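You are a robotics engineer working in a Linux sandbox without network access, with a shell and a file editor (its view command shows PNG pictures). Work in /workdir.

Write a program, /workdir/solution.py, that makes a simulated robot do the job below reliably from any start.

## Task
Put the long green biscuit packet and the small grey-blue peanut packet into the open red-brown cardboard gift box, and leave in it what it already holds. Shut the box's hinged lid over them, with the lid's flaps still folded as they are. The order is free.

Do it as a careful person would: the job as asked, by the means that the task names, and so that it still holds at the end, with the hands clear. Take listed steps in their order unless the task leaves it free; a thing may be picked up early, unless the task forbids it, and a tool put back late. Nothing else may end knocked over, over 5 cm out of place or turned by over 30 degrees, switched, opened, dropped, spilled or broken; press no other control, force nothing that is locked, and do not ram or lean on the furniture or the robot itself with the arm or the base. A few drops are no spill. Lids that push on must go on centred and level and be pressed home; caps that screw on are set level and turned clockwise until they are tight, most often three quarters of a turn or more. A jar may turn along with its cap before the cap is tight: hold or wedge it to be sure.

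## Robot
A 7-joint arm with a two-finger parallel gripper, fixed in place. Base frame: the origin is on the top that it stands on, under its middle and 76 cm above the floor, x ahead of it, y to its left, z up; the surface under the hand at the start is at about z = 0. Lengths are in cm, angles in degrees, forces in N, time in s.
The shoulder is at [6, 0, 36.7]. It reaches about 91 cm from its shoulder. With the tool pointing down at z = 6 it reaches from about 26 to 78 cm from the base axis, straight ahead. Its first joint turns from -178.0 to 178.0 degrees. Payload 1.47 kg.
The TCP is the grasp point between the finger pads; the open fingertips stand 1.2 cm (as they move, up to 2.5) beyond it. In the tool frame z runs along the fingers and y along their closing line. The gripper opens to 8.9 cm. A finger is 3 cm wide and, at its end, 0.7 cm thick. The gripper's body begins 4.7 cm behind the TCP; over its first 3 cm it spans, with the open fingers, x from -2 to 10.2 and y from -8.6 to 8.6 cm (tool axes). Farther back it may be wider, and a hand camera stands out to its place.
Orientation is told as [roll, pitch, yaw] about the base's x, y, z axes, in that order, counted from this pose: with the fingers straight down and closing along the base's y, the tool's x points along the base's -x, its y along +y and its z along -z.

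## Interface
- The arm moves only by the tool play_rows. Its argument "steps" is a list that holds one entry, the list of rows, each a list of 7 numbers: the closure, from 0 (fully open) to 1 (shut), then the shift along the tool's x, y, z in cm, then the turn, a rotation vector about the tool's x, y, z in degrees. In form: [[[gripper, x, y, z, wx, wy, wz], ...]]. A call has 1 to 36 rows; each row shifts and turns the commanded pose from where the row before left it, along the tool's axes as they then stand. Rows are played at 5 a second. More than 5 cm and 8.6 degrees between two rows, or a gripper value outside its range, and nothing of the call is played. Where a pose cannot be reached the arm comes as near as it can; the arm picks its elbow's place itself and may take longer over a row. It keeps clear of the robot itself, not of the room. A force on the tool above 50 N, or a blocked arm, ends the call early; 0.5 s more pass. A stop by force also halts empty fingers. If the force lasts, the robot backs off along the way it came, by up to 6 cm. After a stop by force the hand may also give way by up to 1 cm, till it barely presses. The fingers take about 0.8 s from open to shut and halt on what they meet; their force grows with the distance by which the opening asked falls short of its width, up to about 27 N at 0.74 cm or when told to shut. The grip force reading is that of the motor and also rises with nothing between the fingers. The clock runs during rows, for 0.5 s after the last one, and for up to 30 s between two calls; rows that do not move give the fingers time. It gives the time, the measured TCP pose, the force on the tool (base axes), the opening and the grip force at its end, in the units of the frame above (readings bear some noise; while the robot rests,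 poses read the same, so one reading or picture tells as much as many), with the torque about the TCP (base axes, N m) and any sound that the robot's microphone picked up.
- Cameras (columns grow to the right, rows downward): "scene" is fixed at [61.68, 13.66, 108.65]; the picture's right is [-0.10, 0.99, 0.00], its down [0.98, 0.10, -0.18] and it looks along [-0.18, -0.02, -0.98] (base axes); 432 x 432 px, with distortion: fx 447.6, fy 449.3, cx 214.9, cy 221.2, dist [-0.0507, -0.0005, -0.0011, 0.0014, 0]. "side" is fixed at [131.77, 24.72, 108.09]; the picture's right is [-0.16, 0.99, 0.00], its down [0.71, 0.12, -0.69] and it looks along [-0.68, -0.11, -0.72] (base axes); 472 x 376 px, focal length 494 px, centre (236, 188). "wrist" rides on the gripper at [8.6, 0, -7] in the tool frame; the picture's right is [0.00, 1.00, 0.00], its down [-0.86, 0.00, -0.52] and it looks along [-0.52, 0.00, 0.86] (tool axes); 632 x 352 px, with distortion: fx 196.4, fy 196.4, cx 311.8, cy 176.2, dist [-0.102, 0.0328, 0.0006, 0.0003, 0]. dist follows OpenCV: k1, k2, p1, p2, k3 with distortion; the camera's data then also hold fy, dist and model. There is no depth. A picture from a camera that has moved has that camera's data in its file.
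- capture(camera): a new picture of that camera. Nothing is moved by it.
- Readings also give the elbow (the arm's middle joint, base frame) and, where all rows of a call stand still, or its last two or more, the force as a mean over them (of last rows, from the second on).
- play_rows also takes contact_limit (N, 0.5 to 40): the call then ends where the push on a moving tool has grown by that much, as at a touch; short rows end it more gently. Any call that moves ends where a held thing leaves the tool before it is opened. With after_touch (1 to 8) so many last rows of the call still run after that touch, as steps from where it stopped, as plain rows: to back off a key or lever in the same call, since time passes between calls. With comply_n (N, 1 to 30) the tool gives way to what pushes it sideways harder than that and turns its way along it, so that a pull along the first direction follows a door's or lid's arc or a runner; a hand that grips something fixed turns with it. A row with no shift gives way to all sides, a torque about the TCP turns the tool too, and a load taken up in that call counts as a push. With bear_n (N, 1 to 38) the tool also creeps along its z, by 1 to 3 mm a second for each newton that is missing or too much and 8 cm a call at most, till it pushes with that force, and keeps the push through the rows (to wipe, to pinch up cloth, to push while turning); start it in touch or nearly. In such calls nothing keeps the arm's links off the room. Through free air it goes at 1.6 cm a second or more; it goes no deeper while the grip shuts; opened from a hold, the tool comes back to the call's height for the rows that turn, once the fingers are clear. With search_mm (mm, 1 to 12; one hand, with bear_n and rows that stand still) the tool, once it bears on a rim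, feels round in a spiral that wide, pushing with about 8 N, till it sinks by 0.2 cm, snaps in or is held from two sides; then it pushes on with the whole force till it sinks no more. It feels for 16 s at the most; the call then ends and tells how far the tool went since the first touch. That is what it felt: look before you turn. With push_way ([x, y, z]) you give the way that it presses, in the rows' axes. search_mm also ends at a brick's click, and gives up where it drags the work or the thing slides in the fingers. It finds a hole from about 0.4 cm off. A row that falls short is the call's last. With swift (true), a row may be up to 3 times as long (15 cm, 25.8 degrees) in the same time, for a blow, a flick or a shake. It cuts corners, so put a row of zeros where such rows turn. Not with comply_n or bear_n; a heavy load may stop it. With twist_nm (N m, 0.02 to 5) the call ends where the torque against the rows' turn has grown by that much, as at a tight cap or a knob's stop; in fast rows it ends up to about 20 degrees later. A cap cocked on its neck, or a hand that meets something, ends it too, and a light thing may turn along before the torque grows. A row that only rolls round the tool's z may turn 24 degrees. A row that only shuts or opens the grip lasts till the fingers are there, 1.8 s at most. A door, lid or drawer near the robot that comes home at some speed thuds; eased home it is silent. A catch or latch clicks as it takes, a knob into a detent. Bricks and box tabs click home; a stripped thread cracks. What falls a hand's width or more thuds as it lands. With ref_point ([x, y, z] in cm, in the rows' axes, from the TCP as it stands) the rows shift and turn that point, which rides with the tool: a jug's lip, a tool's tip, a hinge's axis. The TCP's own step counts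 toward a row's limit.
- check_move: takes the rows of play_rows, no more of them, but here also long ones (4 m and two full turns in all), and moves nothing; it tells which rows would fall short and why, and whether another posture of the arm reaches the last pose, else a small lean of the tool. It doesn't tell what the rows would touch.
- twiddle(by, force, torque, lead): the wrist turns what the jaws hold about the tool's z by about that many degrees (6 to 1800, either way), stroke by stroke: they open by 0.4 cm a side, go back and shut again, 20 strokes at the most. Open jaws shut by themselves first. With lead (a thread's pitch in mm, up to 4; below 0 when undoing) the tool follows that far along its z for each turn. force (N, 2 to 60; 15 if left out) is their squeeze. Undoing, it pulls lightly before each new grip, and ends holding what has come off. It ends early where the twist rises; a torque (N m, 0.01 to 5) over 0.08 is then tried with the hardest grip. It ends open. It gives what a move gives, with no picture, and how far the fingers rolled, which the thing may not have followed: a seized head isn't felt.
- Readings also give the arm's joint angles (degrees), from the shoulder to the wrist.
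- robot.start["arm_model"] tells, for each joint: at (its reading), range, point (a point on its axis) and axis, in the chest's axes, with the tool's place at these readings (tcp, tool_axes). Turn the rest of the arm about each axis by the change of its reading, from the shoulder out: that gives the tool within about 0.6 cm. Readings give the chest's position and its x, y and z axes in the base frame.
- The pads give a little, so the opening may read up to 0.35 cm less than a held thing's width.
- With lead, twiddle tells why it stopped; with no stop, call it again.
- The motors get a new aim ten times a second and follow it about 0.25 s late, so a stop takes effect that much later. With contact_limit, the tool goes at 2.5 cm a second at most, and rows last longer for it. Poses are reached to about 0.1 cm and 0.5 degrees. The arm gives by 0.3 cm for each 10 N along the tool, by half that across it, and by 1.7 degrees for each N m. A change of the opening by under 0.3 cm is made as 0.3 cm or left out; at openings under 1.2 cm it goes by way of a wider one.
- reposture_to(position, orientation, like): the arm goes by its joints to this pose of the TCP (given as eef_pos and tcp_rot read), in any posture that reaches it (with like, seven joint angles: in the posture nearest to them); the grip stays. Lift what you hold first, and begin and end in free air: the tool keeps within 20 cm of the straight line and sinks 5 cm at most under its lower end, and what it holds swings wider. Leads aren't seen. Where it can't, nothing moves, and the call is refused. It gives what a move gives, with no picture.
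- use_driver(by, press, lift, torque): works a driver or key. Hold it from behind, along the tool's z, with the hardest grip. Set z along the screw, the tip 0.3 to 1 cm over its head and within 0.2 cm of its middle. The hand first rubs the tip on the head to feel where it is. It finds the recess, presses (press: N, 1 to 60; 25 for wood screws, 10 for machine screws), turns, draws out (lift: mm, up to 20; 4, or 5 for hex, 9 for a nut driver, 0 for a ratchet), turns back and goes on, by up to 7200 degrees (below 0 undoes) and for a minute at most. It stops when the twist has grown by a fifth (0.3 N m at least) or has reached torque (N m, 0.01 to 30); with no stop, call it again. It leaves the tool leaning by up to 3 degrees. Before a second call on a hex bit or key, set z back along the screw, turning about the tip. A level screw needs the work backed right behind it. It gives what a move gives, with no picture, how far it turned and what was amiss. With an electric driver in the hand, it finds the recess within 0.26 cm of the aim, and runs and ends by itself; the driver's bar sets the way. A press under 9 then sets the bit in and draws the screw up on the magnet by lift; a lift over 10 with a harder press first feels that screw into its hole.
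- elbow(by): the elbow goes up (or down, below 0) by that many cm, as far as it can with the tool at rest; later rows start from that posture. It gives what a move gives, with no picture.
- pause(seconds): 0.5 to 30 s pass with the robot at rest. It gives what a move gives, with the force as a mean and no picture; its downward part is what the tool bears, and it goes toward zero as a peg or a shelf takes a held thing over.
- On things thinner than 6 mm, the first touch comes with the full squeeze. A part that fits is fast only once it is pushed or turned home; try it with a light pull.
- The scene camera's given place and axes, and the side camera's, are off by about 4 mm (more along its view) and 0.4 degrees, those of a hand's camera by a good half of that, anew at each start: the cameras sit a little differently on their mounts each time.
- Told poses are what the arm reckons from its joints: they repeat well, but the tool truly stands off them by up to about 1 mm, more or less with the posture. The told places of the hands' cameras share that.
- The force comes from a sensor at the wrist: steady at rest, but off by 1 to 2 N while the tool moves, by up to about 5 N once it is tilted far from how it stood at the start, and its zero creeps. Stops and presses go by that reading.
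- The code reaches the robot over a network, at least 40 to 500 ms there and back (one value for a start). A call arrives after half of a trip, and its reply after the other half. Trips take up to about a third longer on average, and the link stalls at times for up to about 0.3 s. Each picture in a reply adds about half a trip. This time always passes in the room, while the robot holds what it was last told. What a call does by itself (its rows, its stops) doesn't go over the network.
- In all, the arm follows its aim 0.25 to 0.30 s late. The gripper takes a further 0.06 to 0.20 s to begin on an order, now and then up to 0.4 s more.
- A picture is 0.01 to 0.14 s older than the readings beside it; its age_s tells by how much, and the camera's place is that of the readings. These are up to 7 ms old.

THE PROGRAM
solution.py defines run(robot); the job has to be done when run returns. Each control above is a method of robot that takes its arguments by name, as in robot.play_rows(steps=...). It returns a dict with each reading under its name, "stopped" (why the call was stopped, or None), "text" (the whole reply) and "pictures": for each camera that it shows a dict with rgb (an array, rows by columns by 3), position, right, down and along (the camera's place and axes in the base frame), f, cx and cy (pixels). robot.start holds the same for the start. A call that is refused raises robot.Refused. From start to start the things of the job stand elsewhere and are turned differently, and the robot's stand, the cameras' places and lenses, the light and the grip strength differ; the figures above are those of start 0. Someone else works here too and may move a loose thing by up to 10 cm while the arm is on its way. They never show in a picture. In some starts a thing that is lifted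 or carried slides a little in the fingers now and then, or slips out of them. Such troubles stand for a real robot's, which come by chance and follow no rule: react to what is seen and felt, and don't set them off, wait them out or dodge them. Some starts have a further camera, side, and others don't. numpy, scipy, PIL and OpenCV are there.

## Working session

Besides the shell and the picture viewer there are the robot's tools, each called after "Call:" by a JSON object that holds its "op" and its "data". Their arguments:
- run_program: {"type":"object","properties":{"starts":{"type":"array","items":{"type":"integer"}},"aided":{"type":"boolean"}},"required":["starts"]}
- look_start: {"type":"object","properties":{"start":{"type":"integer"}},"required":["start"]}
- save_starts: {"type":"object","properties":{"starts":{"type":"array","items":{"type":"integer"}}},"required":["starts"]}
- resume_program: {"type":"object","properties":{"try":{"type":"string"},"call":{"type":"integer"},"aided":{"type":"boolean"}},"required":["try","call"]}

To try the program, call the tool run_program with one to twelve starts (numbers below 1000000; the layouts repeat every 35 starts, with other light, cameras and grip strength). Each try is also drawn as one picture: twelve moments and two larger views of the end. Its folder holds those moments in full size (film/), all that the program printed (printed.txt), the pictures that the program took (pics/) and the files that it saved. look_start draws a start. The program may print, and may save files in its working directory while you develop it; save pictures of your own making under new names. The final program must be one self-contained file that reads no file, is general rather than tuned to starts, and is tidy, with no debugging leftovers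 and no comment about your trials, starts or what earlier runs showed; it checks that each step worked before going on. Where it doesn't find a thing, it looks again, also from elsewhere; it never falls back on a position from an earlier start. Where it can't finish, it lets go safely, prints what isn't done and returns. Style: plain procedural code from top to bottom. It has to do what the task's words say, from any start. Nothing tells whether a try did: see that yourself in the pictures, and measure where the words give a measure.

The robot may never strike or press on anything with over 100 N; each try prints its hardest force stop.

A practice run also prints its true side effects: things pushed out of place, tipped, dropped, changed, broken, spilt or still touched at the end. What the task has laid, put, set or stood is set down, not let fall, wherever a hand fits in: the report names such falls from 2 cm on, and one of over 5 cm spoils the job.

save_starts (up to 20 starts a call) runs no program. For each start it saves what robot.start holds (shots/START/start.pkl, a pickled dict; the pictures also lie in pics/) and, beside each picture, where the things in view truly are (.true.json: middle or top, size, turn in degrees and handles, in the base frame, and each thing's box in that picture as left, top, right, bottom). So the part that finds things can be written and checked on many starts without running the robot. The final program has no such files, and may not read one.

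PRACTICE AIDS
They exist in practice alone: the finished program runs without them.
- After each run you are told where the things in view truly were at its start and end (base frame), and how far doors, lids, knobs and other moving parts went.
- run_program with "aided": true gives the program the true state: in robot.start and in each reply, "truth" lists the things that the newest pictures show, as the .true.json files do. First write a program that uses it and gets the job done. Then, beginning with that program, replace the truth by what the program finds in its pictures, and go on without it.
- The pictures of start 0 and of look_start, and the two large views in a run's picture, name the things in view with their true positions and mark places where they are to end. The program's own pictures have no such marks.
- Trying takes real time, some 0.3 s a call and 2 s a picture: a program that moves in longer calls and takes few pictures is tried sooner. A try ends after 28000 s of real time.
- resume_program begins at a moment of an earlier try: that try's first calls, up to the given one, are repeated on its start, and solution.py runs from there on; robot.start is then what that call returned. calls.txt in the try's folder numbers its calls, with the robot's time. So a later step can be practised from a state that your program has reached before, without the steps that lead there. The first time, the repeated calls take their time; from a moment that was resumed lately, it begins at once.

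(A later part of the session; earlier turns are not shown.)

```bash
cd /workdir/dev; cat p2_vision.py
```

```text
# ---------------------------------------------------------------- pictures

def colour_features(rgb):
    """Log brightness, log red over green and log blue over green."""
    log = np.log(rgb.astype(np.float32) + 4.0)
    return np.stack([log.mean(-1), log[..., 0] - log[..., 1], log[..., 2] - log[..., 1]], -1)


def ramp(value, zero, one):
    return np.clip((value - zero) / (one - zero), 0.0, 1.0)


def make_view(picture, centres, radii, on_hand):
    """A picture without distortion and colour cast; the balls that cover the robot are masked out."""
    height, width = picture["rgb"].shape[:2]
    lens = np.array([[picture["f"], 0, picture["cx"]], [0, picture.get("fy", picture["f"]), picture["cy"]], [0, 0, 1]])
    maps = cv2.initUndistortRectifyMap(lens, np.array(picture.get("dist", [0.0] * 5), float), None, lens,
                                       (width, height), cv2.CV_32FC1)
    rgb = cv2.remap(np.ascontiguousarray(picture["rgb"]), *maps, cv2.INTER_LINEAR).astype(np.float32)
    view = dict(lens=lens, eye=np.array(picture["position"], float),
                axes=np.array([picture["right"], picture["down"], picture["along"]], float))
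    valid = (maps[0] > 1) & (maps[0] < width - 2) & (maps[1] > 1) & (maps[1] < height - 2)
    if on_hand:
        valid[int(picture["cy"] + 0.69 * picture["f"]):] = False
    rays = unit(pixel_rays(view, np.stack(np.meshgrid(np.arange(width), np.arange(height)), -1))).astype(np.float32)
    for offset, radius in zip((centres - view["eye"]).astype(np.float32), radii):
        if np.linalg.norm(offset) > radius + 2.5:
            valid &= rays @ offset < np.sqrt(offset @ offset - radius ** 2)
    soft = colour_features(cv2.GaussianBlur(rgb, (0, 0), 5))
    cloth = valid & (soft[..., 2] - soft[..., 1] > 0.18) & (soft[..., 2] > 0.09) & (soft[..., 0] < 5.0)
    colour = colour_features(cv2.GaussianBlur(rgb, (0, 0), 0.6))
    if cloth.mean() > 0.02:
        colour += np.float32(CLOTH) - np.median(soft[cloth], 0)
    hue = np.degrees(np.arctan2(colour[..., 2], colour[..., 1]))
    strong = ramp(np.hypot(colour[..., 1], colour[..., 2]), 0.08, 0.22)
    red = strong * ramp(hue, -49, -37) * ramp(hue, 6, -4) * ramp(colour[..., 1], 1.1, 0.85)
    tan = strong * ramp(hue, -37, -49) * ramp(hue, -88, -76)
    view.update(valid=valid.astype(np.float32), colour=colour, cloth=cloth.astype(np.float32),
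                card=np.stack([red * valid, tan * valid, valid], -1).astype(np.float32))
    return view


def pixel_rays(view, pixels):
    lens = view["lens"]
    flat = (pixels - lens[:2, 2]) / lens.diagonal()[:2]
    return flat @ view["axes"][:2] + view["axes"][2]


def pixels_of(view, points):
    seen = (points - view["eye"]) @ (view["lens"] @ view["axes"]).T
    return np.where(seen[..., 2:] > 1.0, seen[..., :2] / np.maximum(seen[..., 2:], 1.0), -9.0).astype(np.float32)


def on_level(view, pixels, z):
    rays = pixel_rays(view, pixels)
    return view["eye"] + rays * ((z - view["eye"][2]) / rays[..., 2])[..., None]


def sample(view, layer, points):
    """A layer of a view at a two-dimensional array of points; zero outside the picture."""
    return cv2.remap(view[layer], pixels_of(view, points), None, cv2.INTER_LINEAR)


def level_grid(centre, half, step):
    span = np.arange(-half, half + step / 2, step)
    return np.stack([*np.meshgrid(span, span), np.zeros((len(span), len(span)))], -1) + centre


def corrected(view, error):
    """A view of the hand's camera with the error of its mount (shift, then turn) taken out."""
    return dict(view, eye=view["eye"] + error[:3] @ view["axes"],
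                axes=Rotation.from_rotvec(error[3:], degrees=True).as_matrix() @ view["axes"])


def mount_error(views, centre):
    """The error of the hand camera's mount that makes the table cloth agree between its views."""
    grid, pairs = level_grid([centre[0], centre[1], 0.0], 36.0, 0.18), []
    flat = [np.clip(sample(view, "colour", grid)[..., 0] * 70 - 170, 0, 255).astype(np.uint8) for view in views]
    for i, j in itertools.combinations(range(len(views)), 2):
        shared = (sample(views[i], "cloth", grid) * sample(views[j], "cloth", grid) > 0.9).astype(np.uint8)
        first = cv2.goodFeaturesToTrack(flat[i], 300, 0.02, 10, mask=cv2.erode(shared, np.ones((21, 21))))
        if first is None:
            continue
        second, found, _ = cv2.calcOpticalFlowPyrLK(flat[i], flat[j], first, None, winSize=(25, 25), maxLevel=1)
        good = (found[:, 0] == 1) & (np.linalg.norm(second - first, axis=2)[:, 0] < 10)
        spots = [grid[0, 0] + 0.18 * np.c_[cells[good, 0], np.zeros(good.sum())] for cells in (first, second)]
        pairs.append((views[i], pixels_of(views[i], spots[0]), views[j], pixels_of(views[j], spots[1])))
    if sum(len(pair[1]) for pair in pairs) < 30:
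        return np.zeros(6)

    def mismatch(error):
        gaps = [on_level(corrected(a, error), pa, 0.0) - on_level(corrected(b, error), pb, 0.0) for a, pa, b, pb in pairs]
        return np.r_[np.vstack(gaps)[:, :2].ravel(), 0.3 * error]

    return optimize.least_squares(mismatch, np.zeros(6), loss="soft_l1", f_scale=0.08).x


def raised_points(first, second):
    """Points that stand above the table, from two views of the hand's camera taken side by side."""
    def local(image):
        return cv2.blur(image, (9, 9))

    height, width = first["valid"].shape
    pixels = np.stack(np.meshgrid(np.arange(0, width, 2), np.arange(0, height, 2)), -1)
    here, valid = first["colour"][::2, ::2, 0].copy(), first["valid"][::2, ::2].copy()
    spread = local(here * here) - local(here) ** 2
    levels = np.r_[-76.0, -20.0, -0.7, 0.0, 0.7, 1.5, np.arange(2.5, 19.0, 0.75)]
    matches = []
    for z in levels:
        points = on_level(first, pixels, z)
        there = sample(second, "colour", points)[..., 0]
        match = (local(here * there) - local(here) * local(there)) / np.sqrt(
            (spread + 5e-4) * (local(there * there) - local(there) ** 2 + 5e-4))
        matches.append(np.where(local(valid * sample(second, "valid", points)) > 0.99, match, np.nan))
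    matches = np.array(matches)
    low = np.nan_to_num(matches[levels < 2], nan=1.0).max(0)
    matches = np.nan_to_num(matches, nan=-1.0)
    z = levels[matches.argmax(0)].astype(np.float32)
    sure = (matches.max(0) > np.maximum(0.8, low + 0.2)) & (pixel_rays(first, pixels)[..., 2] < -0.3)
    sure &= (ndimage.maximum_filter(z, 3) - ndimage.minimum_filter(z, 3)) < 2.0
    sure = ndimage.binary_opening(sure, np.ones((3, 3)))
    return on_level(first, pixels[sure], z[sure])


# ---------------------------------------------------------------- finding the box

def card_sights(views, box, step):
    """For each view: the points of the card that it sees, their areas, and which show the red outside."""
    panels, sights = box_panels(box[3]), []
    points, areas = panel_points(panels, step)
    for view in views:
        eye = to_frame(box, view["eye"])
        facing = (areas * unit(eye - points)).sum(1)
        lit = (points[:, 2] > WAFER_TOP + 0.5) & (points[:, 0] < BOX_X + 0.05)
        seen = ~hidden_by(panels, points, eye) & ((facing > 0) | lit)
        sights.append((view, points[seen], np.abs(facing[seen]), facing[seen] > 0))
    return sights


def card_agreement(sights, boxes):
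    """For each box: the area with the expected colour less that without, and the area in view."""
    rotations, origins = turn("z", boxes[:, 2:3]), boxes[:, :3] * [1, 1, 0]
    score, total = np.zeros(len(boxes)), np.zeros(len(boxes))
    for view, points, areas, outside in sights:
        red, tan, valid = np.moveaxis(sample(view, "card", placed(points, origins, rotations)), -1, 0)
        weights = areas * np.where(outside, 1.0, 0.4)
        score += (np.where(outside, 2 * red - 0.5 * tan, 2 * tan - 0.5 * red) - valid) @ weights
        total += valid @ weights
    return score, total


def fit_box(views, box, steps=(1.2, 0.6, 0.3, 0.15, 0.07)):
    """The box that fits the views best near a guess, and how well it fits (up to 1)."""
    box, moves = np.array(box, float), combos([0, -1, 1], [0, -1, 1], [0, -5, 5], [0])
    for step in steps:
        sights = card_sights(views, box, max(0.35, step))
        for _ in range(8):
            score, total = card_agreement(sights, box + step * moves)
            best = score.argmax()
            box += step * moves[best]
            if best == 0:
                break
    return box, score[best] / max(total[best], 120.0)


def fit_lid(views, box, angles):
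    """The box with that one of the lid angles which fits the views best."""
    boxes = [np.r_[box[:3], angle] for angle in angles]
    return max(boxes, key=lambda b: card_agreement(card_sights(views, b, 0.35), b[None])[0][0])


def find_boxes(views, lid):
    """Places where the views may show the box, the likeliest first, each with its fit."""
    guesses, shifts = [], combos([-4.5, -1.5, 1.5, 4.5], [-4.5, -1.5, 1.5, 4.5], [0], [0])
    for x, y in combos(np.arange(-30, 100, 12), np.arange(-96, 97, 12)):
        around = block_points([x - 13, y - 13, 2], [x + 13, y + 13, 20], 2.5)[None]
        if not 18 < np.hypot(x - 6, y) < 98 or sum(sample(v, "card", around)[..., 0].mean() for v in views) < 0.04:
            continue
        for yaw in range(0, 360, 20):
            boxes = np.array([x, y, yaw, lid]) + shifts
            score = card_agreement(card_sights(views, np.array([x, y, yaw, lid]), 2.5), boxes)[0]
            guesses.append((score.max(), boxes[score.argmax()]))
    guesses.sort(key=lambda guess: -guess[0])
    fits = [fit_box(views, box, (1.6, 0.8, 0.4)) for _, box in guesses[:12]]
    return sorted(fits, key=lambda fit: -fit[1])


# ---------------------------------------------------------------- finding a packet

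def packet_pattern(name, yaw, step, rim):
    """A drawing of a packet on the cloth seen from above, and the part that counts: up to rim beyond its edge."""
    packet = PACKETS[name]
    x, y, _ = np.moveaxis(level_grid([0, 0, 0], step * np.ceil(7.2 / step), step) @ turn("z", yaw), -1, 0)
    edge = np.maximum(np.abs(x) - packet["size"][0] / 2 + 0.2, np.abs(y) - packet["size"][1] / 2 + 0.1)
    layers = [(edge, packet["ground"])]
    for shape, cx, cy, rx, ry, colour in packet["print"]:
        bar = np.maximum(np.abs(x - cx) - rx, np.abs(y - cy) - ry)
        layers.append((bar if shape == "bar" else (np.hypot((x - cx) / rx, (y - cy) / ry) - 1) * rx, colour))
    rgb = np.zeros(x.shape + (3,)) + [62, 72, 89]
    for outside, colour in layers:
        rgb += ramp(outside, 0.25, -0.25)[..., None] * (colour - rgb)
    return colour_features(rgb), (edge < rim).astype(np.float32)


def packet_likeness(view, name, grid, step, yaws, rim=1.0):
    """How like the packet each place of a level grid looks (up to 1), for each of the yaws."""
    def summed(image, kernel):
        return cv2.filter2D(image, -1, kernel, borderType=cv2.BORDER_CONSTANT)

    weights, cloth = np.float32([0.4, 1.0, 1.0]), np.float32(CLOTH)
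    seen = (sample(view, "colour", grid) - cloth) * weights * (sample(view, "valid", grid) > 0.9)[..., None]
    seen = cv2.GaussianBlur(seen, (0, 0), 0.25 / step)
    layers, power, maps = cv2.split(seen), (seen ** 2).sum(-1), []
    for yaw in yaws:
        pattern, part = packet_pattern(name, yaw, step, rim)
        part /= part.sum()
        pattern = (pattern - cloth) * weights
        mean = (pattern * part[..., None]).sum((0, 1))
        pattern -= mean
        means = [summed(layer, part) for layer in layers]
        shared = sum(summed(layer, pattern[..., k] * part) for k, layer in enumerate(layers))
        spread = summed(power, part) - sum(m * m for m in means) + ((pattern ** 2).sum(-1) * part).sum()
        tint = (means[1] - mean[1]) ** 2 + (means[2] - mean[2]) ** 2
        maps.append(2 * shared / (spread + tint))
    return np.array(maps)


def find_packets(views, name):
    """Places (x, y, yaw, z) where the views may show the packet, the likeliest first."""
    step, yaws = 0.6, np.arange(0, 360, 20)
    grid = level_grid([10.0, 0.0, 1.3], 93.0, step)[:, 80:]
    maps = np.sort([ndimage.maximum_filter(packet_likeness(view, name, grid, step, yaws), (1, 3, 3))
                    * (0.7 + 0.3 * ramp(cv2.blur(sample(view, "cloth", grid), (31, 31)), 0.1, 0.45))
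                    for view in views], 0)
    likeness = 0.7 * maps[-1] + 0.3 * np.maximum(maps[-2:][0], 0)
    best = likeness.max(0) * (np.hypot(grid[..., 0] - 6, grid[..., 1]) < 96)
    found = []
    for _ in range(4):
        cell = np.unravel_index(best.argmax(), best.shape)
        found.append((np.array([*grid[cell][:2], yaws[likeness[(slice(None), *cell)].argmax()], 1.3]), best[cell]))
        best[np.linalg.norm(grid - grid[cell], axis=-1) < 6] = 0
    return found


def right_colour(view, name, packet):
    """Whether the packet's ground has the colour asked for: others of its make differ only in that."""
    ends = combos(np.linspace(-0.38, 0.38, 9), [-0.45, -0.42, 0.42, 0.45], [1]) * [*PACKETS[name]["size"], packet[3]]
    return np.median(sample(view, "colour", from_frame(packet, ends)[None])[0, :, 1]) < PACKETS[name]["redness"]


def fit_packet(views, name, centre, radius, heights, rim=1.0):
    """The packet (x, y, yaw, z) that fits close views best around a place, and its likeness."""
    def best_fit(middle, half, step, yaws, z):
        grid = level_grid([middle[0], middle[1], z], half + 7.5, step)
        likeness = np.mean([packet_likeness(view, name, grid, step, yaws, rim) for view in views], 0)
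        likeness *= np.linalg.norm(grid[..., :2] - middle[:2], axis=-1) <= half
        k, *cell = np.unravel_index(likeness.argmax(), likeness.shape)
        return np.array([*grid[tuple(cell)][:2], yaws[k], z]), likeness.max()

    rough = max((best_fit(centre, radius, 0.4, np.arange(0, 360, 10), z) for z in heights), key=lambda fit: fit[1])[0]
    return best_fit(rough, 1.0, 0.15, rough[2] + np.arange(-10, 11, 2), rough[3])


def follow_held(first, now, held):
    """The points of a held packet after it has slid and swung in the fingers between two views
    (all in the tool's frame), and how well its print then agrees between the two (up to 1)."""
    def detail(view):
        colour = cv2.GaussianBlur(view["colour"], (0, 0), 1.6)
        colour -= cv2.GaussianBlur(colour, (0, 0), 7.0)
        return dict(view, colour=np.tanh(colour * np.float32([4.0, 8.0, 8.0])))

    def moved(points, values):
        return placed(points - held[MIDDLE], held[MIDDLE] + values[:, :3], turn("y", values[:, 3:]))

    def cost(values):
        after = sample(now, "colour", moved(face, values)).reshape(len(values), -1)
        match = after @ unit(before) / (np.linalg.norm(after, axis=1) + 0.1)
        return ((values / [10, 6, 8, 150]) ** 2).sum(1) - match

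    first, now = detail(first), detail(now)
    across, along = held[12] - held[2], held[9] - held[5]
    spots = combos(np.linspace(-0.33, 0.33, 17), np.linspace(-0.05, 0.47, 29))
    face = spots @ [across, along * np.sign(along[0])] + held[MIDDLE] - np.outer(1.0 - 1.8 * spots[:, 1], UP)
    face = face[sample(first, "valid", face[None])[0] > 0.9]
    before = sample(first, "colour", face[None]).ravel()
    values, least = search(cost, [(-2.5, 2.5), (-0.8, 0.8), (-0.8, 1.6), (-30, 30)], 250)
    return moved(held, values[None])[0], -least
```

```bash
cd /workdir/dev; cat p3_plan.py
```

```text
# ---------------------------------------------------------------- planning
# A plan is the set of values with the least strain; one with more than STRAIN_LIMIT is not carried out.

def strain(value, fine, limit):
    """Zero while the value is fine, one at its limit, and steeply more beyond."""
    excess = np.maximum((value - fine) / (limit - fine), 0.0)
    return excess ** 2 + 20.0 * np.maximum(excess - 1.0, 0.0)


def box_field(lid):
    paper = block_points([-8.6, -6.5, 0.5], [PAPER_EDGE, 6.5, PAPER_TOP], 0.2)
    wafer = block_points([-8.6, -6.5, PAPER_TOP], [WAFER_EDGE, 6.5, WAFER_TOP], 0.2)
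    card = panel_points(box_panels(lid), 0.15)[0]
    return distance_field(np.vstack([card, paper, wafer]), [-15, -13, 0], [16, 21, 26], 0.2)


def room_field(points):
    columns = np.vstack([points * [1, 1, share] for share in np.linspace(0.1, 1, 10)] + [[[6, 0, 0]]])
    return distance_field(columns, [-40, -105, 0], [110, 105, 36], 1.0)


def crowding(job, positions, rotations, gap, room_to_box):
    """The strain of poses at which the hand comes near other things, the robot's stand or the box."""
    centres, radii = hand_balls(gap)
    centres = placed(centres, positions, rotations)
    total = strain((distance_at(job["room"], centres) - radii).min(1), 3.0, 0.8)
    total += strain((stand_distance(centres) - radii).min(1), 2.2, 0.5)
    if room_to_box:
        to_box = (distance_at(job["card"], to_frame(job["box"], centres)) - radii).min(1)
        total += strain(to_box, room_to_box, 0.2 * room_to_box)
    return total


def posture_strain(job, *path):
    """The strain of the arm's postures along a path of poses, each given for many plans at once."""
    joints, worst = None, 0.0
    for positions, rotations in path:
        joints, miss = inverse(job["arm"], positions, rotations, joints)
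        room = np.minimum(joints - JOINT_LOW, JOINT_HIGH - joints).min(1)
        bends = 0.3 * (strain(room, 10.0, 0.0) + strain(joints[:, 1], -30.0, -70.0)
                       + strain(np.abs(joints[:, 2]), 10.0, 80.0) + ramp(joints[:, 5], 25.0, 5.0))
        links, radii = link_balls(job["arm"], joints)
        low = strain((links[..., 2] - radii).min(1), 16.0, 8.0)
        worst = np.maximum(worst, strain(np.minimum(miss, 0.9 + 0.1 * miss), 0.05, 0.4) + bends + low)
    return worst


def lean_of(rotations):
    return np.degrees(np.arccos(np.clip(-rotations[:, 2, 2], -1, 1)))


def at_cruise(positions):
    return positions * [1, 1, 0] + CRUISE * UP


def plan_look(job, target, heading, spread):
    """A pose at cruising height from which the hand's camera sees a target, heading about as given.
    With a packet in the fingers, the target is kept to one side of it."""
    best_sight, best_slant = ([-0.3, 0.0, 1.0], 0.0) if job["held"] is None else ([-0.3, 0.75, 1.0], 30.0)

    def poses(values):
        return at_cruise(values[:, :3]), tool_rotation(*values[:, 2:].T)

    def cost(values):
        positions, rotations = poses(values)
        sight = unit(target - positions - rotations @ CAMERA)
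        seen = (sight[:, None] @ rotations)[:, 0]
        aside = np.degrees(np.arccos(np.c_[seen[:, 0], np.abs(seen[:, 1]), seen[:, 2]] @ unit(np.array(best_sight))))
        slant = np.degrees(np.arccos(-sight[:, 2]))
        sideways = STEREO_BASE * rotations[:, :, 1] * [1, 1, 0]
        return (strain(aside, 0.0, 30.0) + strain(slant, best_slant, best_slant + 40.0)
                + strain(lean_of(rotations), 0.0, 70.0) + 0.3 * ((values[:, 2] - heading) / spread) ** 2
                + strain(stand_distance(positions), 16.0, 10.0)
                + posture_strain(job, (positions, rotations), (positions + sideways, rotations)))

    ranges = [(target[0] - 28, target[0] + 28), (target[1] - 28, target[1] + 28),
              (heading - spread, heading + spread), (-25, 35), (-20, 20)]
    positions, rotations = poses(search(cost, ranges, 150)[0][None])
    return positions[0], rotations[0]


def astride(packet, rotations, gap):
    """The tool's positions with the fingers at an opening astride a packet, their tips just clear of what it lies on."""
    positions = [packet[0], packet[1], 0.0] - (fingertip(gap) - 0.7) * rotations[:, :, 2]
    positions[:, 2] = packet[3] - PACKET_FACE + 0.2 + np.abs(rotations[:, 2]) @ [1.5, gap / 2 + 0.7, fingertip(gap)]
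    return positions


def grasp_poses(name, packet, values):
    """For rows of (turn from the packet's length, pitch, roll, slant of the way out): the tool's
    rotation, its position once it holds the packet, and the shift to cruising height."""
    rotations = tool_rotation(packet[2] + 90.0 + values[:, 0], values[:, 1], values[:, 2])
    positions = astride(packet, rotations, PACKETS[name]["hold"])
    way = UP - values[:, 3:] * rotations[:, :, 2] * [1, 1, 0]
    return rotations, positions, way * (CRUISE - positions[:, 2:])


def held_points(name, packet, values, rotations, positions):
    """A grid of points in the packet's middle plane, in the tool's frame once it is grasped."""
    grid = PACKET_GRID * [*PACKETS[name]["size"], 0]
    middle = np.tile([packet[0], packet[1], packet[3] - PACKET_FACE + 1.0], (len(values), 1))
    return (placed(grid, middle, turn("z", packet[2] + values[:, :1])) - positions[:, None]) @ rotations


def grasp_strain(job, name, packet, values):
    rotations, positions, way = grasp_poses(name, packet, values)
    gap = PACKETS[name]["size"][0] + APPROACH
    lowest = astride(packet, rotations, gap)
    crowd = np.max([crowding(job, lowest + share * way, rotations, gap, 1.8) for share in (0.0, 0.12, 0.3, 0.5)], 0)
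    return (crowd + posture_strain(job, (lowest, rotations), (positions + way, rotations))
            + strain(np.abs(wrap(values[:, 0], 180.0)), 0.0, 19.0) + strain(values[:, 1], 0.0, 45.0)
            + strain(values[:, 1], 0.0, -37.0) + strain(np.abs(values[:, 2]), 0.0, 9.5) + 0.2 * values[:, 3] ** 2)


def place_poses(job, held, values):
    """For rows of (the packet's middle, heading, pitch, roll) in the box's frame: the tool's poses."""
    rotations = tool_rotation(job["box"][2] + values[:, 3], values[:, 4], values[:, 5])
    return from_frame(job["box"], values[:, :3]) - (rotations @ held[:, MIDDLE, :, None])[..., 0], rotations


def support_height(job, points):
    """The height of what lies in the box under points of its frame."""
    height = 0.1 + 1.4 * ramp(points[..., 0], PAPER_EDGE + 0.5, PAPER_EDGE - 1.0)
    height += 1.7 * ramp(points[..., 0], WAFER_EDGE + 0.5, WAFER_EDGE - 0.5)
    for name, packet in job["packed"].items():
        edge = (np.abs(to_frame(packet, points)[..., :2]) - np.array(PACKETS[name]["size"]) / 2).max(-1)
        height = np.maximum(height, (packet[3] + 0.8) * ramp(edge, 0.5, -0.5))
    return height


def place_strain(job, name, held, values):
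    positions, rotations = place_poses(job, held, values)
    points = to_frame(job["box"], placed(held, positions, rotations))
    under = support_height(job, points)
    free = points[..., 2] - under - np.prod(1.0 - 1.6 * PACKET_GRID ** 2, 1)
    fall = points[:, MIDDLE, 2] - 1.0 - under.mean(1)
    spokes = points[:, CORNERS] - points[:, MIDDLE, None]
    tilt = np.degrees(np.arccos(np.minimum(np.abs(unit(np.cross(spokes[:, 0], spokes[:, 1]))[:, 2]), 1.0)))
    corners = values[:, None, :2] + unit(spokes[..., :2]) * np.linalg.norm(spokes, axis=-1, keepdims=True)
    home, front = (2.0, 5.9) if job["packed"] else (4.0, BOX_Y)
    margin = np.minimum(([8.5, BOX_Y] - corners).min((1, 2)), (corners + [7.5, front]).min((1, 2)))
    hold, release = PACKETS[name]["hold"], PACKETS[name]["size"][0] + RELEASE
    crowd = np.max([crowding(job, positions + lift * UP, rotations, gap, 0.9 + 0.07 * lift) for lift, gap
                    in ((0, hold), (0, release), (2, release), (4, release), (7, release), (11, release))], 0)
    return (crowd + posture_strain(job, (positions, rotations), (at_cruise(positions), rotations))
            + strain(margin, 1.3, 0.2) + strain(free.min(1), 0.1, -0.7) + 2.0 * strain(fall, 0.0, 3.0)
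            + strain(tilt, 0.0, 35.0) + strain(lean_of(rotations), 0.0, 70.0)
            + 0.1 * (values[:, 0] - home) ** 2 + 0.8 * under.mean(1))


def place_ranges(heading):
    return [(-2.0, 5.5), (-2.0, 2.0), (1.0, 7.0), (heading - 50.0, heading + 50.0), (-40.0, 45.0), (-35.0, 35.0)]


def least_strain(cost, choices, enough):
    """The best plan over several sets of ranges; the later ones are searched only while none is good enough."""
    plans = []
    for ranges in choices:
        if len(plans) < 2 or min(plan[1] for plan in plans) > enough:
            plans.append(search(cost, ranges))
    return min(plans, key=lambda plan: plan[1])


def plan_transfer(job, name, packet):
    """The values of the grasp that, with the best way of laying the packet in the box, strains least."""
    def cost(values):
        grasps = values[:, :4]
        held = held_points(name, packet, grasps, *grasp_poses(name, packet, grasps)[:2])
        return grasp_strain(job, name, packet, grasps) + place_strain(job, name, held, values[:, 4:])

    return least_strain(cost, [[(flip - 18, flip + 18), (-36, 40), (-9, 9), (0, 1)] + place_ranges(heading)
                               for heading, flip in combos(PLACE_HEADINGS, [0, 180])], 3.0)


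def plan_place(job, name, held):
    """The values of the best way to lay the held packet in the box, and their strain."""
    return least_strain(lambda values: place_strain(job, name, held[None], values), map(place_ranges, PLACE_HEADINGS), 0.0)


def plan_drag(job, name, packet, view):
    """The path on which the shut fingers, pressed on a packet, draw it to a freer place on the cloth; and its strain."""
    def path(values):
        rotations = tool_rotation(*values[:, 2:].T)
        first = astride(packet, rotations, 0.0) + 0.55 * UP
        last = first + values[:, :3] * [1, 1, 0]
        back = rotations[:, :, 2] / rotations[:, 2:, 2]
        return [(positions, rotations) for positions in (
            first + back * (CRUISE - first[:, 2:]), first + 8.0 * back, first + 3.0 * back, first, last,
            last + 4.0 * UP, last + 9.0 * UP, at_cruise(last))]

    def cost(values):
        poses = path(values)
        shift = (poses[4][0] - poses[3][0])[:, None]
        outline = from_frame(packet, PACKET_GRID * [*PACKETS[name]["size"], 0]) + shift
        edge = (np.abs(to_frame(packet, outline)[..., :2]) - np.array(PACKETS[name]["size"]) / 2).max(-1)
        off_cloth = ((1.0 - sample(view, "cloth", outline + 0.3 * shift)) * (edge > 0.0)).mean(1)
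        near = np.minimum(distance_at(job["card"], to_frame(job["box"], outline)), distance_at(job["room"], outline))
        return (np.max([crowding(job, *pose, 0.0, 1.8) for pose in poses[1:-1]], 0)
                + posture_strain(job, poses[3], poses[0], poses[4]) + strain(lean_of(poses[0][1]), 0.0, 45.0)
                + strain(off_cloth, 0.0, 0.1) + strain(near.min(1), 5.0, 1.0) + strain(near.mean(1), 13.0, 5.0)
                + strain(stand_distance(outline[:, MIDDLE]), 13.0, 5.0)
                + strain(np.linalg.norm(outline[:, MIDDLE, :2] - job["arm"]["point"][0, :2], axis=1), 70.0, 82.0)
                + strain(np.linalg.norm(values[:, :2], axis=1), 6.0, 14.0))

    values, least = search(cost, [(-10, 10), (-10, 10), (-180, 180), (-40, 40), (-30, 30)])
    return [(positions[0], rotations[0]) for positions, rotations in path(values[None])], least


def lid_poses(job, values, lid, clear=0.0):
    """For rows of (x, distance from the hinge, heading, pitch, roll): the poses at which the shut fingers
    rest on the lid's outside at an angle, and how near the rest of the hand then comes to the lid."""
    along, out = lid_axes(lid)
    rotations = tool_rotation(*values[:, 2:].T)
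    radius = 11.0 + (values[:, 1] - 11.0) * lid / job["box"][3]
    tips = np.outer(values[:, 0], [1, 0, 0]) + [0, BOX_Y, BOX_TOP + 0.1] + np.outer(radius, along)
    positions = tips - fingertip(0.0) * rotations[:, :, 2]
    centres, radii = hand_balls(0.0)
    finger = centres[:, 2] > fingertip(0.0) - 4.0
    balls = placed(centres, positions, rotations) - [0, BOX_Y, BOX_TOP + 0.1]
    beyond, above = np.maximum(balls @ along - LID_LENGTH, 0.0), balls @ out
    sunk = np.where(finger & (beyond < radii + 0.1), np.sqrt(np.maximum(radii ** 2 - beyond ** 2, 0)) - above, -9).max(1)
    above += sunk[:, None]
    near = (np.hypot(beyond, np.maximum(np.abs(above + 1.3) - 1.3, 0.0)) - radii)[:, ~finger].min(1)
    return from_frame(job["box"], positions + np.outer(sunk + clear, out)), turn("z", job["box"][2]) @ rotations, near


def plan_lid(job):
    """The values of the best way to push the lid shut, and their strain."""
    def cost(values):
        start, rotations, _ = lid_poses(job, values, job["box"][3], LID_CLEAR)
        crowd = np.max([crowding(job, start + lift * UP, rotations, 0.0, 1.0) for lift in (0.0, 2.0, 5.0)], 0)
        path = [(at_cruise(start), rotations), (start, rotations)]
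        for lid in job["box"][3] * np.array([1.0, 0.75, 0.5, 0.25, 0.0]):
            positions, _, near = lid_poses(job, values, lid)
            crowd = np.maximum(crowd, strain(near, 1.2, 0.1) + crowding(job, positions, rotations, 0.0, None))
        path.append((positions, rotations))
        return (crowd + posture_strain(job, *path) + strain(lean_of(rotations), 0.0, 70.0)
                + strain(np.abs(values[:, 0]), 0.0, 12.0) + strain(np.abs(values[:, 1] - 11.0), 0.0, 4.0)
                + 0.1 * np.cos(np.radians(values[:, 2])) ** 2)

    return search(cost, [(-6, 6), (9.5, 13.0), (-180, 180), (-60, 60), (-50, 50)])
```

```bash
cd /workdir/dev; cat p4_job.py
```

```text
# ---------------------------------------------------------------- moving and looking

def measured_pose(reply):
    return np.array(reply["eef_pos"], float), turn("xyz", reply["tcp_rot"]) @ TOOL_DOWN


def rows_through(job, poses, step, gaps=None):
    """Rows that take the commanded pose through the poses, each at its opening, and one that stands still."""
    (position, rotation), rows = job["pose"], []
    for (goal, goal_rotation), gap in zip(poses, itertools.repeat(job["gap"]) if gaps is None else gaps):
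        closure, shift = float(np.clip(1.0 - gap / FULL_GAP, 0, 1)), goal - position
        twist = Rotation.from_matrix(rotation.T @ goal_rotation).as_rotvec(degrees=True)
        count = int(max(np.linalg.norm(shift) / step, np.linalg.norm(twist) / (2.0 * step))) + 1
        for _ in range(count):
            rows.append([closure, *(shift @ rotation / count).tolist(), *(twist / count).tolist()])
            rotation = rotation @ Rotation.from_rotvec(twist / count, degrees=True).as_matrix()
        position = goal
    return rows + [[closure] + [0.0] * 6]


def arrived(job, reply, pose):
    """Notes where the arm is after a call and tells whether it came to the pose."""
    position, rotation = measured_pose(reply)
    there = (not reply["stopped"] and np.linalg.norm(position - pose[0]) < 1.2
             and Rotation.from_matrix(rotation.T @ pose[1]).magnitude() < np.radians(4.0))
    job.update(reply=reply, pose=pose if there else (position, rotation))
    return there


def move(job, poses, step=4.0, gaps=None, **limits):
    """Takes the tool along straight lines through the poses; tells whether it got to the last."""
    rows = rows_through(job, poses, step, gaps)
    if gaps is not None:
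        job["gap"] = gaps[-1]
    for first in range(0, len(rows), 36):
        reply = job["robot"].play_rows(steps=[rows[first:first + 36]], **limits)
        if reply["stopped"]:
            break
    return arrived(job, reply, poses[-1])


def in_reach(job, poses):
    rows = rows_through(job, poses, 30.0)[:-1]
    return "would fall short" not in job["robot"].check_move(steps=[rows])


def set_gap(job, gap):
    move(job, [job["pose"]], gaps=[gap])


def rise(job):
    position, rotation = job["pose"]
    return position[2] > CRUISE - 1.0 or move(job, [(at_cruise(position), rotation)])


def joints_for(job, pose):
    return inverse(job["arm"], pose[0][None], pose[1][None])[0][0]


def swing_to(job, pose):
    """Goes by the joints, from cruising height, to a pose at cruising height, with the elbow up."""
    rise(job)
    if job["pose"][0][2] < CRUISE - 3.0:
        return False
    orientation = Rotation.from_matrix(pose[1] @ TOOL_DOWN).as_euler("xyz", degrees=True)
    try:
        reply = job["robot"].reposture_to(position=pose[0].tolist(), orientation=orientation.tolist(),
                                          like=joints_for(job, pose).tolist())
    except job["robot"].Refused:
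        return False
    return arrived(job, reply, pose)


def carry_to(job, pose, then):
    """Carries a held packet to a pose from which the pose then is in reach: in a straight line,
    bent round the robot's column where it must be, or else by the joints."""
    shares = np.linspace(0, 1, 9)[1:-1, None]
    joints = np.array(job["reply"]["joint angles"])
    rotations = forward(job["arm"], joints + shares * (joints_for(job, pose) - joints))[1]
    spokes = [position[:2] - job["arm"]["point"][0, :2] for position in (job["pose"][0], pose[0])]
    line = spokes[0] + shares * (spokes[1] - spokes[0])
    least = np.interp(shares, [0, 0.25, 0.75, 1], [np.hypot(*spokes[0]), 28.0, 28.0, np.hypot(*spokes[1])]).clip(0, 28)
    line = unit(line) * np.maximum(np.linalg.norm(line, axis=1, keepdims=True), least) + job["arm"]["point"][0, :2]
    path = [(np.r_[point, CRUISE], rotation) for point, rotation in zip(line, rotations)] + [pose]
    return move(job, path) if in_reach(job, path + [then]) else swing_to(job, pose)


def look(job, camera="wrist", hide_held=True):
    picture, reply = job["robot"].capture(camera=camera)["pictures"][camera], job["reply"]
    position, rotation = measured_pose(reply)
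    centres, radii = hand_balls(reply["finger_gap"])
    if hide_held and job["held"] is not None:
        centres = np.vstack([centres, 0.8 * job["held"] + 0.2 * job["held"][MIDDLE]])
        radii = np.r_[radii, np.full(len(PACKET_GRID), 1.7)]
    links, link_radii = link_balls(job["arm"], np.array([reply["joint angles"]]))
    view = make_view(picture, np.vstack([centres @ rotation.T + position, links[0]]),
                     np.r_[radii + 0.15, link_radii], camera == "wrist")
    return corrected(view, job["mount"]) if camera == "wrist" else view


def look_around(job):
    return [look(job, camera) for camera in job["cameras"]]


def look_closely(job, target, heading, spread):
    """Two views of a target from side by side; what stands up around it is noted as in the way."""
    position, rotation = plan_look(job, target, heading, spread)
    swing_to(job, (position, rotation))
    views = [look(job)]
    if job["held"] is None and move(job, [(position + STEREO_BASE * rotation[:, 1] * [1, 1, 0], rotation)]):
        views.append(look(job))
        job["raised"].append(raised_points(*views))
    return views


def update_room(job):
    """Adds the newly seen raised points, without those of the box, to the things in the way."""
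    for points in job["raised"]:
        apart = distance_at(job["card"], to_frame(job["box"], points)) > 2.0
        job["things"] = np.vstack([job["things"], points[apart & (points[:, 2] > 3.5)]])
    job.update(raised=[], room=room_field(job["things"]))


def lookouts(job):
    """Yields views from all cameras: from where the arm is, then from three other places."""
    yield look_around(job)
    for bearing in np.radians([0.0, 50.0, -50.0]):
        target = np.array([6.0 + 45.0 * np.cos(bearing), 45.0 * np.sin(bearing), 0.0])
        swing_to(job, plan_look(job, target, np.degrees(bearing), 30.0))
        yield look_around(job)


# ---------------------------------------------------------------- where things are

def set_box(job, box):
    if job["box"] is None or abs(box[3] - job["box"][3]) > 2.0:
        job["card"] = box_field(box[3])
    job["box"] = box


def inspect_box(job, guess):
    """Looks at a guessed box from two sides; returns the views if the box is there."""
    views = []
    for side in (-135.0, -45.0):
        views += look_closely(job, np.array([guess[0], guess[1], 7.0]), guess[2] + side, 25.0)
    if not job["mount"].any():
        job["mount"] = mount_error(views, guess)
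        views = [corrected(view, job["mount"]) for view in views]
    box, fit = fit_box(views, guess)
    if fit < 0.5:
        job["raised"] = []
        return None
    set_box(job, fit_lid(views, box, np.arange(0.0, 131.0, 4.0)))
    update_room(job)
    return views


def locate_box(job):
    """Finds and measures the box; returns the views taken on the way, or None."""
    for overview in lookouts(job):
        for guess, fit in find_boxes(overview, LID_OPEN if job["box"] is None else job["box"][3])[:1]:
            views = inspect_box(job, guess) if fit > 0.25 else None
            if views:
                return overview + views[::2]
    return None


def box_moved(job, view):
    """Whether a view shows that the box is not where it was measured."""
    score, total = card_agreement(card_sights([view], job["box"], 0.35), job["box"][None])
    if total[0] < 30.0:
        return False
    box, fit = fit_box([view], job["box"])
    gain = (fit * max(total[0], 120.0) - score[0]) / total[0]
    far = np.linalg.norm(box[:2] - job["box"][:2]) > 0.8 or abs(box[2] - job["box"][2]) > 5.0
    return (far and gain > 0.12) or score[0] < 0.0


def locate_packet(job, name, earlier):
    """Finds a packet and measures it from close by; returns (x, y, yaw, z) and the view of it, or None twice."""
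    for overview in lookouts(job):
        for guess, likeness in find_packets(overview + earlier, name)[:2]:
            if likeness < 0.35:
                continue
            target = np.array([guess[0], guess[1], PACKET_FACE])
            views = look_closely(job, target, np.degrees(np.arctan2(guess[1], guess[0] - 6.0)), 60.0)
            update_room(job)
            packet, likeness = fit_packet(views[-1:], name, guess, 14.0, [PACKET_FACE])
            if likeness > 0.62 and right_colour(views[-1], name, packet):
                return packet, views[-1]
        earlier = []
    return None, None


def lies_at(job, name, packet):
    """Whether the hand's camera shows a packet still where it was measured."""
    seen, likeness = fit_packet([look(job)], name, packet, 3.0, [packet[3]])
    return likeness > 0.45 and np.linalg.norm(seen[:2] - packet[:2]) < 1.0 and abs(wrap(seen[2] - packet[2])) < 9.0


def look_at_box(job):
    """A view from above the box, with the hand turned as little as may be."""
    heading = np.degrees(np.arctan2(job["pose"][1][1, 0], job["pose"][1][0, 0]))
    swing_to(job, plan_look(job, np.array([*job["box"][:2], 4.0]), heading, 60.0))
    return look(job)


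def packet_in_box(job, name):
    """The packet in the box's frame, if it is seen to lie inside."""
    view = look_at_box(job)
    packet, likeness = fit_packet([view], name, job["box"], 6.0, [1.3, 2.3, 3.3, 4.3], -0.7)
    x, y, _ = to_frame(job["box"], [packet[0], packet[1], 0.0])
    return np.array([x, y, packet[2] - job["box"][2], packet[3]]) if likeness > 0.47 else None


# ---------------------------------------------------------------- the steps of the job

def hand_view(job):
    """A view of the hand's camera in the tool's frame."""
    position, rotation = measured_pose(job["reply"])
    view = look(job, hide_held=False)
    return dict(view, eye=(view["eye"] - position) @ rotation, axes=view["axes"] @ rotation)


def still_held(job, nudged):
    """Whether the packet is seen in the fingers; notes how it lies in them. Where it looks unlike
    the last time, the hand goes to the nudged pose: only a held thing then stays put in the picture."""
    def shift(points):
        return np.linalg.norm(points[MIDDLE] - job["held"][MIDDLE])

    view = hand_view(job)
    held, match = follow_held(job["last view"], view, job["held"])
    job["last view"] = view
    if match > 0.7 and shift(held) < 0.6:
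        job["held"] = held
        return True
    if match > 0.6:
        job["held"] = held
    pose = job["pose"]
    move(job, [nudged], 2.0)
    held, match = follow_held(view, hand_view(job), job["held"])
    move(job, [pose], 2.0)
    if match < 0.65 or shift(held) > 0.6:
        job["held"] = None
    return job["held"] is not None


def still_carried(job):
    """The same check at cruising height, where the hand has room to turn."""
    position, rotation = job["pose"]
    return still_held(job, (position, rotation @ turn("z", np.copysign(14.0, -job["reply"]["joint angles"][6]))))


def let_go(job, name):
    set_gap(job, PACKETS[name]["size"][0] + RELEASE)
    job["held"] = None


def close_on(job, name, packet, rotation):
    """Lowers the open fingers beside a packet and closes them with their tips skimming what it lies on."""
    gaps = np.linspace(PACKETS[name]["size"][0] + APPROACH, PACKETS[name]["hold"], 10)
    positions = [astride(packet, rotation[None], gap)[0] for gap in gaps]
    move(job, [(positions[0] + 2.5 * UP, rotation)], 1.5)
    if not move(job, [(positions[0], rotation)], 0.35, contact_limit=3.0):
        short = job["pose"][0] - positions[0]
        if np.linalg.norm(short) > 0.8:
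            return False
        positions = positions + (short[2] + 0.1) * UP
    return move(job, [(position, rotation) for position in positions], gaps=gaps)


def drag_clear(job, name, packet, view):
    """Draws a packet that is hard to grasp to a freer place; tells whether that was tried."""
    path, cost = plan_drag(job, name, packet, view)
    if cost > STRAIN_LIMIT or not swing_to(job, path[0]):
        return False
    if move(job, path[1:2], gaps=[0.0]) and lies_at(job, name, packet) and move(job, path[2:3], 1.5):
        if move(job, path[3:5], 0.5, contact_limit=6.0):
            return move(job, path[5:], 2.0)
    move(job, path[2::-1], 2.0)
    return True


def pick_up(job, name, packet, values):
    """Grasps a packet and lifts it to cruising height; returns the poses by which it came up, or None."""
    (rotation,), (position,), (way,) = grasp_poses(name, packet, values)
    path = [(position + share * way, rotation) for share in (0.0, 0.2, 1.0)]
    if not swing_to(job, path[2]):
        return None
    if box_moved(job, look(job)):
        locate_box(job)
        return None
    if not move(job, path[1:2], gaps=[PACKETS[name]["size"][0] + APPROACH]):
        return None
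    if lies_at(job, name, packet) and close_on(job, name, packet, rotation):
        job["last view"] = hand_view(job)
        job["held"] = held_points(name, packet, values, rotation[None], job["pose"][0][None])[0]
        if move(job, path[1:2], 1.5) and still_held(job, (position + 0.34 * way, rotation)):
            return path if move(job, path[2:]) else None
        put_back(job, name, path[:2])
    move(job, path[1:])
    return None


def put_back(job, name, path):
    move(job, path[:0:-1])
    move(job, path[:1], 0.5, contact_limit=4.0)
    let_go(job, name)


def lay_in_box(job, name):
    """Lays the held packet in the box and lets go of it; tells whether it did."""
    for attempt in range(5):
        planned = job["held"]
        values, cost = plan_place(job, name, planned)
        if cost > STRAIN_LIMIT:
            return False
        (position,), (rotation,) = place_poses(job, planned[None], values[None])
        there = carry_to(job, (at_cruise(position), rotation), (position, rotation))
        if not still_carried(job):
            return False
        if attempt < 2 and box_moved(job, look(job)):
            if not locate_box(job):
                return False
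            continue
        if not there or np.linalg.norm(job["held"] - planned, axis=1).max() > 0.8:
            continue
        if move(job, [(position + 6.5 * UP, rotation)]):
            move(job, [(position, rotation)], 0.5, contact_limit=4.0)
        if job["pose"][0][2] < position[2] + 1.0:
            hand_view(job)
            let_go(job, name)
            move(job, [(job["pose"][0] + 5.0 * UP, rotation)], 1.2)
            return rise(job)
        rise(job)
        if not (still_carried(job) and locate_box(job)):
            return False
    return False


def pack(job, name, earlier):
    """Puts one packet into the box; tells whether it is seen to lie there."""
    for attempt in range(6):
        packet, view = locate_packet(job, name, earlier)
        if packet is None:
            return False
        earlier = []
        values, cost = plan_transfer(job, name, packet)
        if cost > 7.0 + 4.0 * attempt and drag_clear(job, name, packet, view):
            continue
        if cost > STRAIN_LIMIT:
            return False
        path = pick_up(job, name, packet, values[None, :4])
        if path is None:
            continue
        if not lay_in_box(job, name) and job["held"] is not None:
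            carry_to(job, path[-1], path[0])
            put_back(job, name, path)
            move(job, path[1:])
            continue
        inside = packet_in_box(job, name)
        if inside is not None:
            job["packed"][name] = inside
            return True
    return False


def shut_lid(job):
    """Pushes the lid shut from behind with the shut fingers; tells whether it is seen to be shut."""
    for _ in range(3):
        values, cost = plan_lid(job)
        if cost > STRAIN_LIMIT:
            return False

        def pose(lid, clear=0.0):
            (position,), (rotation,), _ = lid_poses(job, values[None], lid, clear)
            return position, rotation

        start, rotation = pose(job["box"][3], LID_CLEAR)
        job["gap"] = 0.0
        if not swing_to(job, (at_cruise(start), rotation)) or box_moved(job, look(job)):
            if not locate_box(job):
                return False
            continue
        set_gap(job, 0.0)
        if move(job, [(start, rotation)], 1.5):
            arc = [pose(lid) for lid in np.linspace(job["box"][3], 0.0, 16)]
            move(job, arc + [pose(0.0, -0.25)], 1.5, contact_limit=7.0)
        position = job["pose"][0]
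        move(job, [(position + 2.0 * UP, rotation)], 1.0)
        angle = fit_lid([look_at_box(job)], job["box"], np.arange(0.0, 131.0, 2.0))[3]
        if angle <= 4.0:
            return True
        set_box(job, np.r_[job["box"][:3], max(angle + 4.0, 20.0)])
    return False


def run(robot):
    job = dict(robot=robot, arm=arm_chain(robot.start), cameras=list(robot.start["pictures"]), reply=robot.start,
               pose=measured_pose(robot.start), gap=FULL_GAP, mount=np.zeros(6), held=None, box=None,
               raised=[], things=np.zeros((0, 3)), packed={})
    views = locate_box(job)
    if not views:
        print("Not done: the gift box was not found; nothing is packed and the lid is not shut.")
        return
    missing = [name for name in PACKETS if not pack(job, name, views)]
    if missing:
        print("Not done: the " + " and the ".join(missing) + " could not be put into the box; its lid is left open.")
    elif not shut_lid(job):
        print("Not done: both packets are in the box, but its lid is not shut.")
    else:
        print("Done: both packets are in the box and its lid is shut.")
    rise(job)
```

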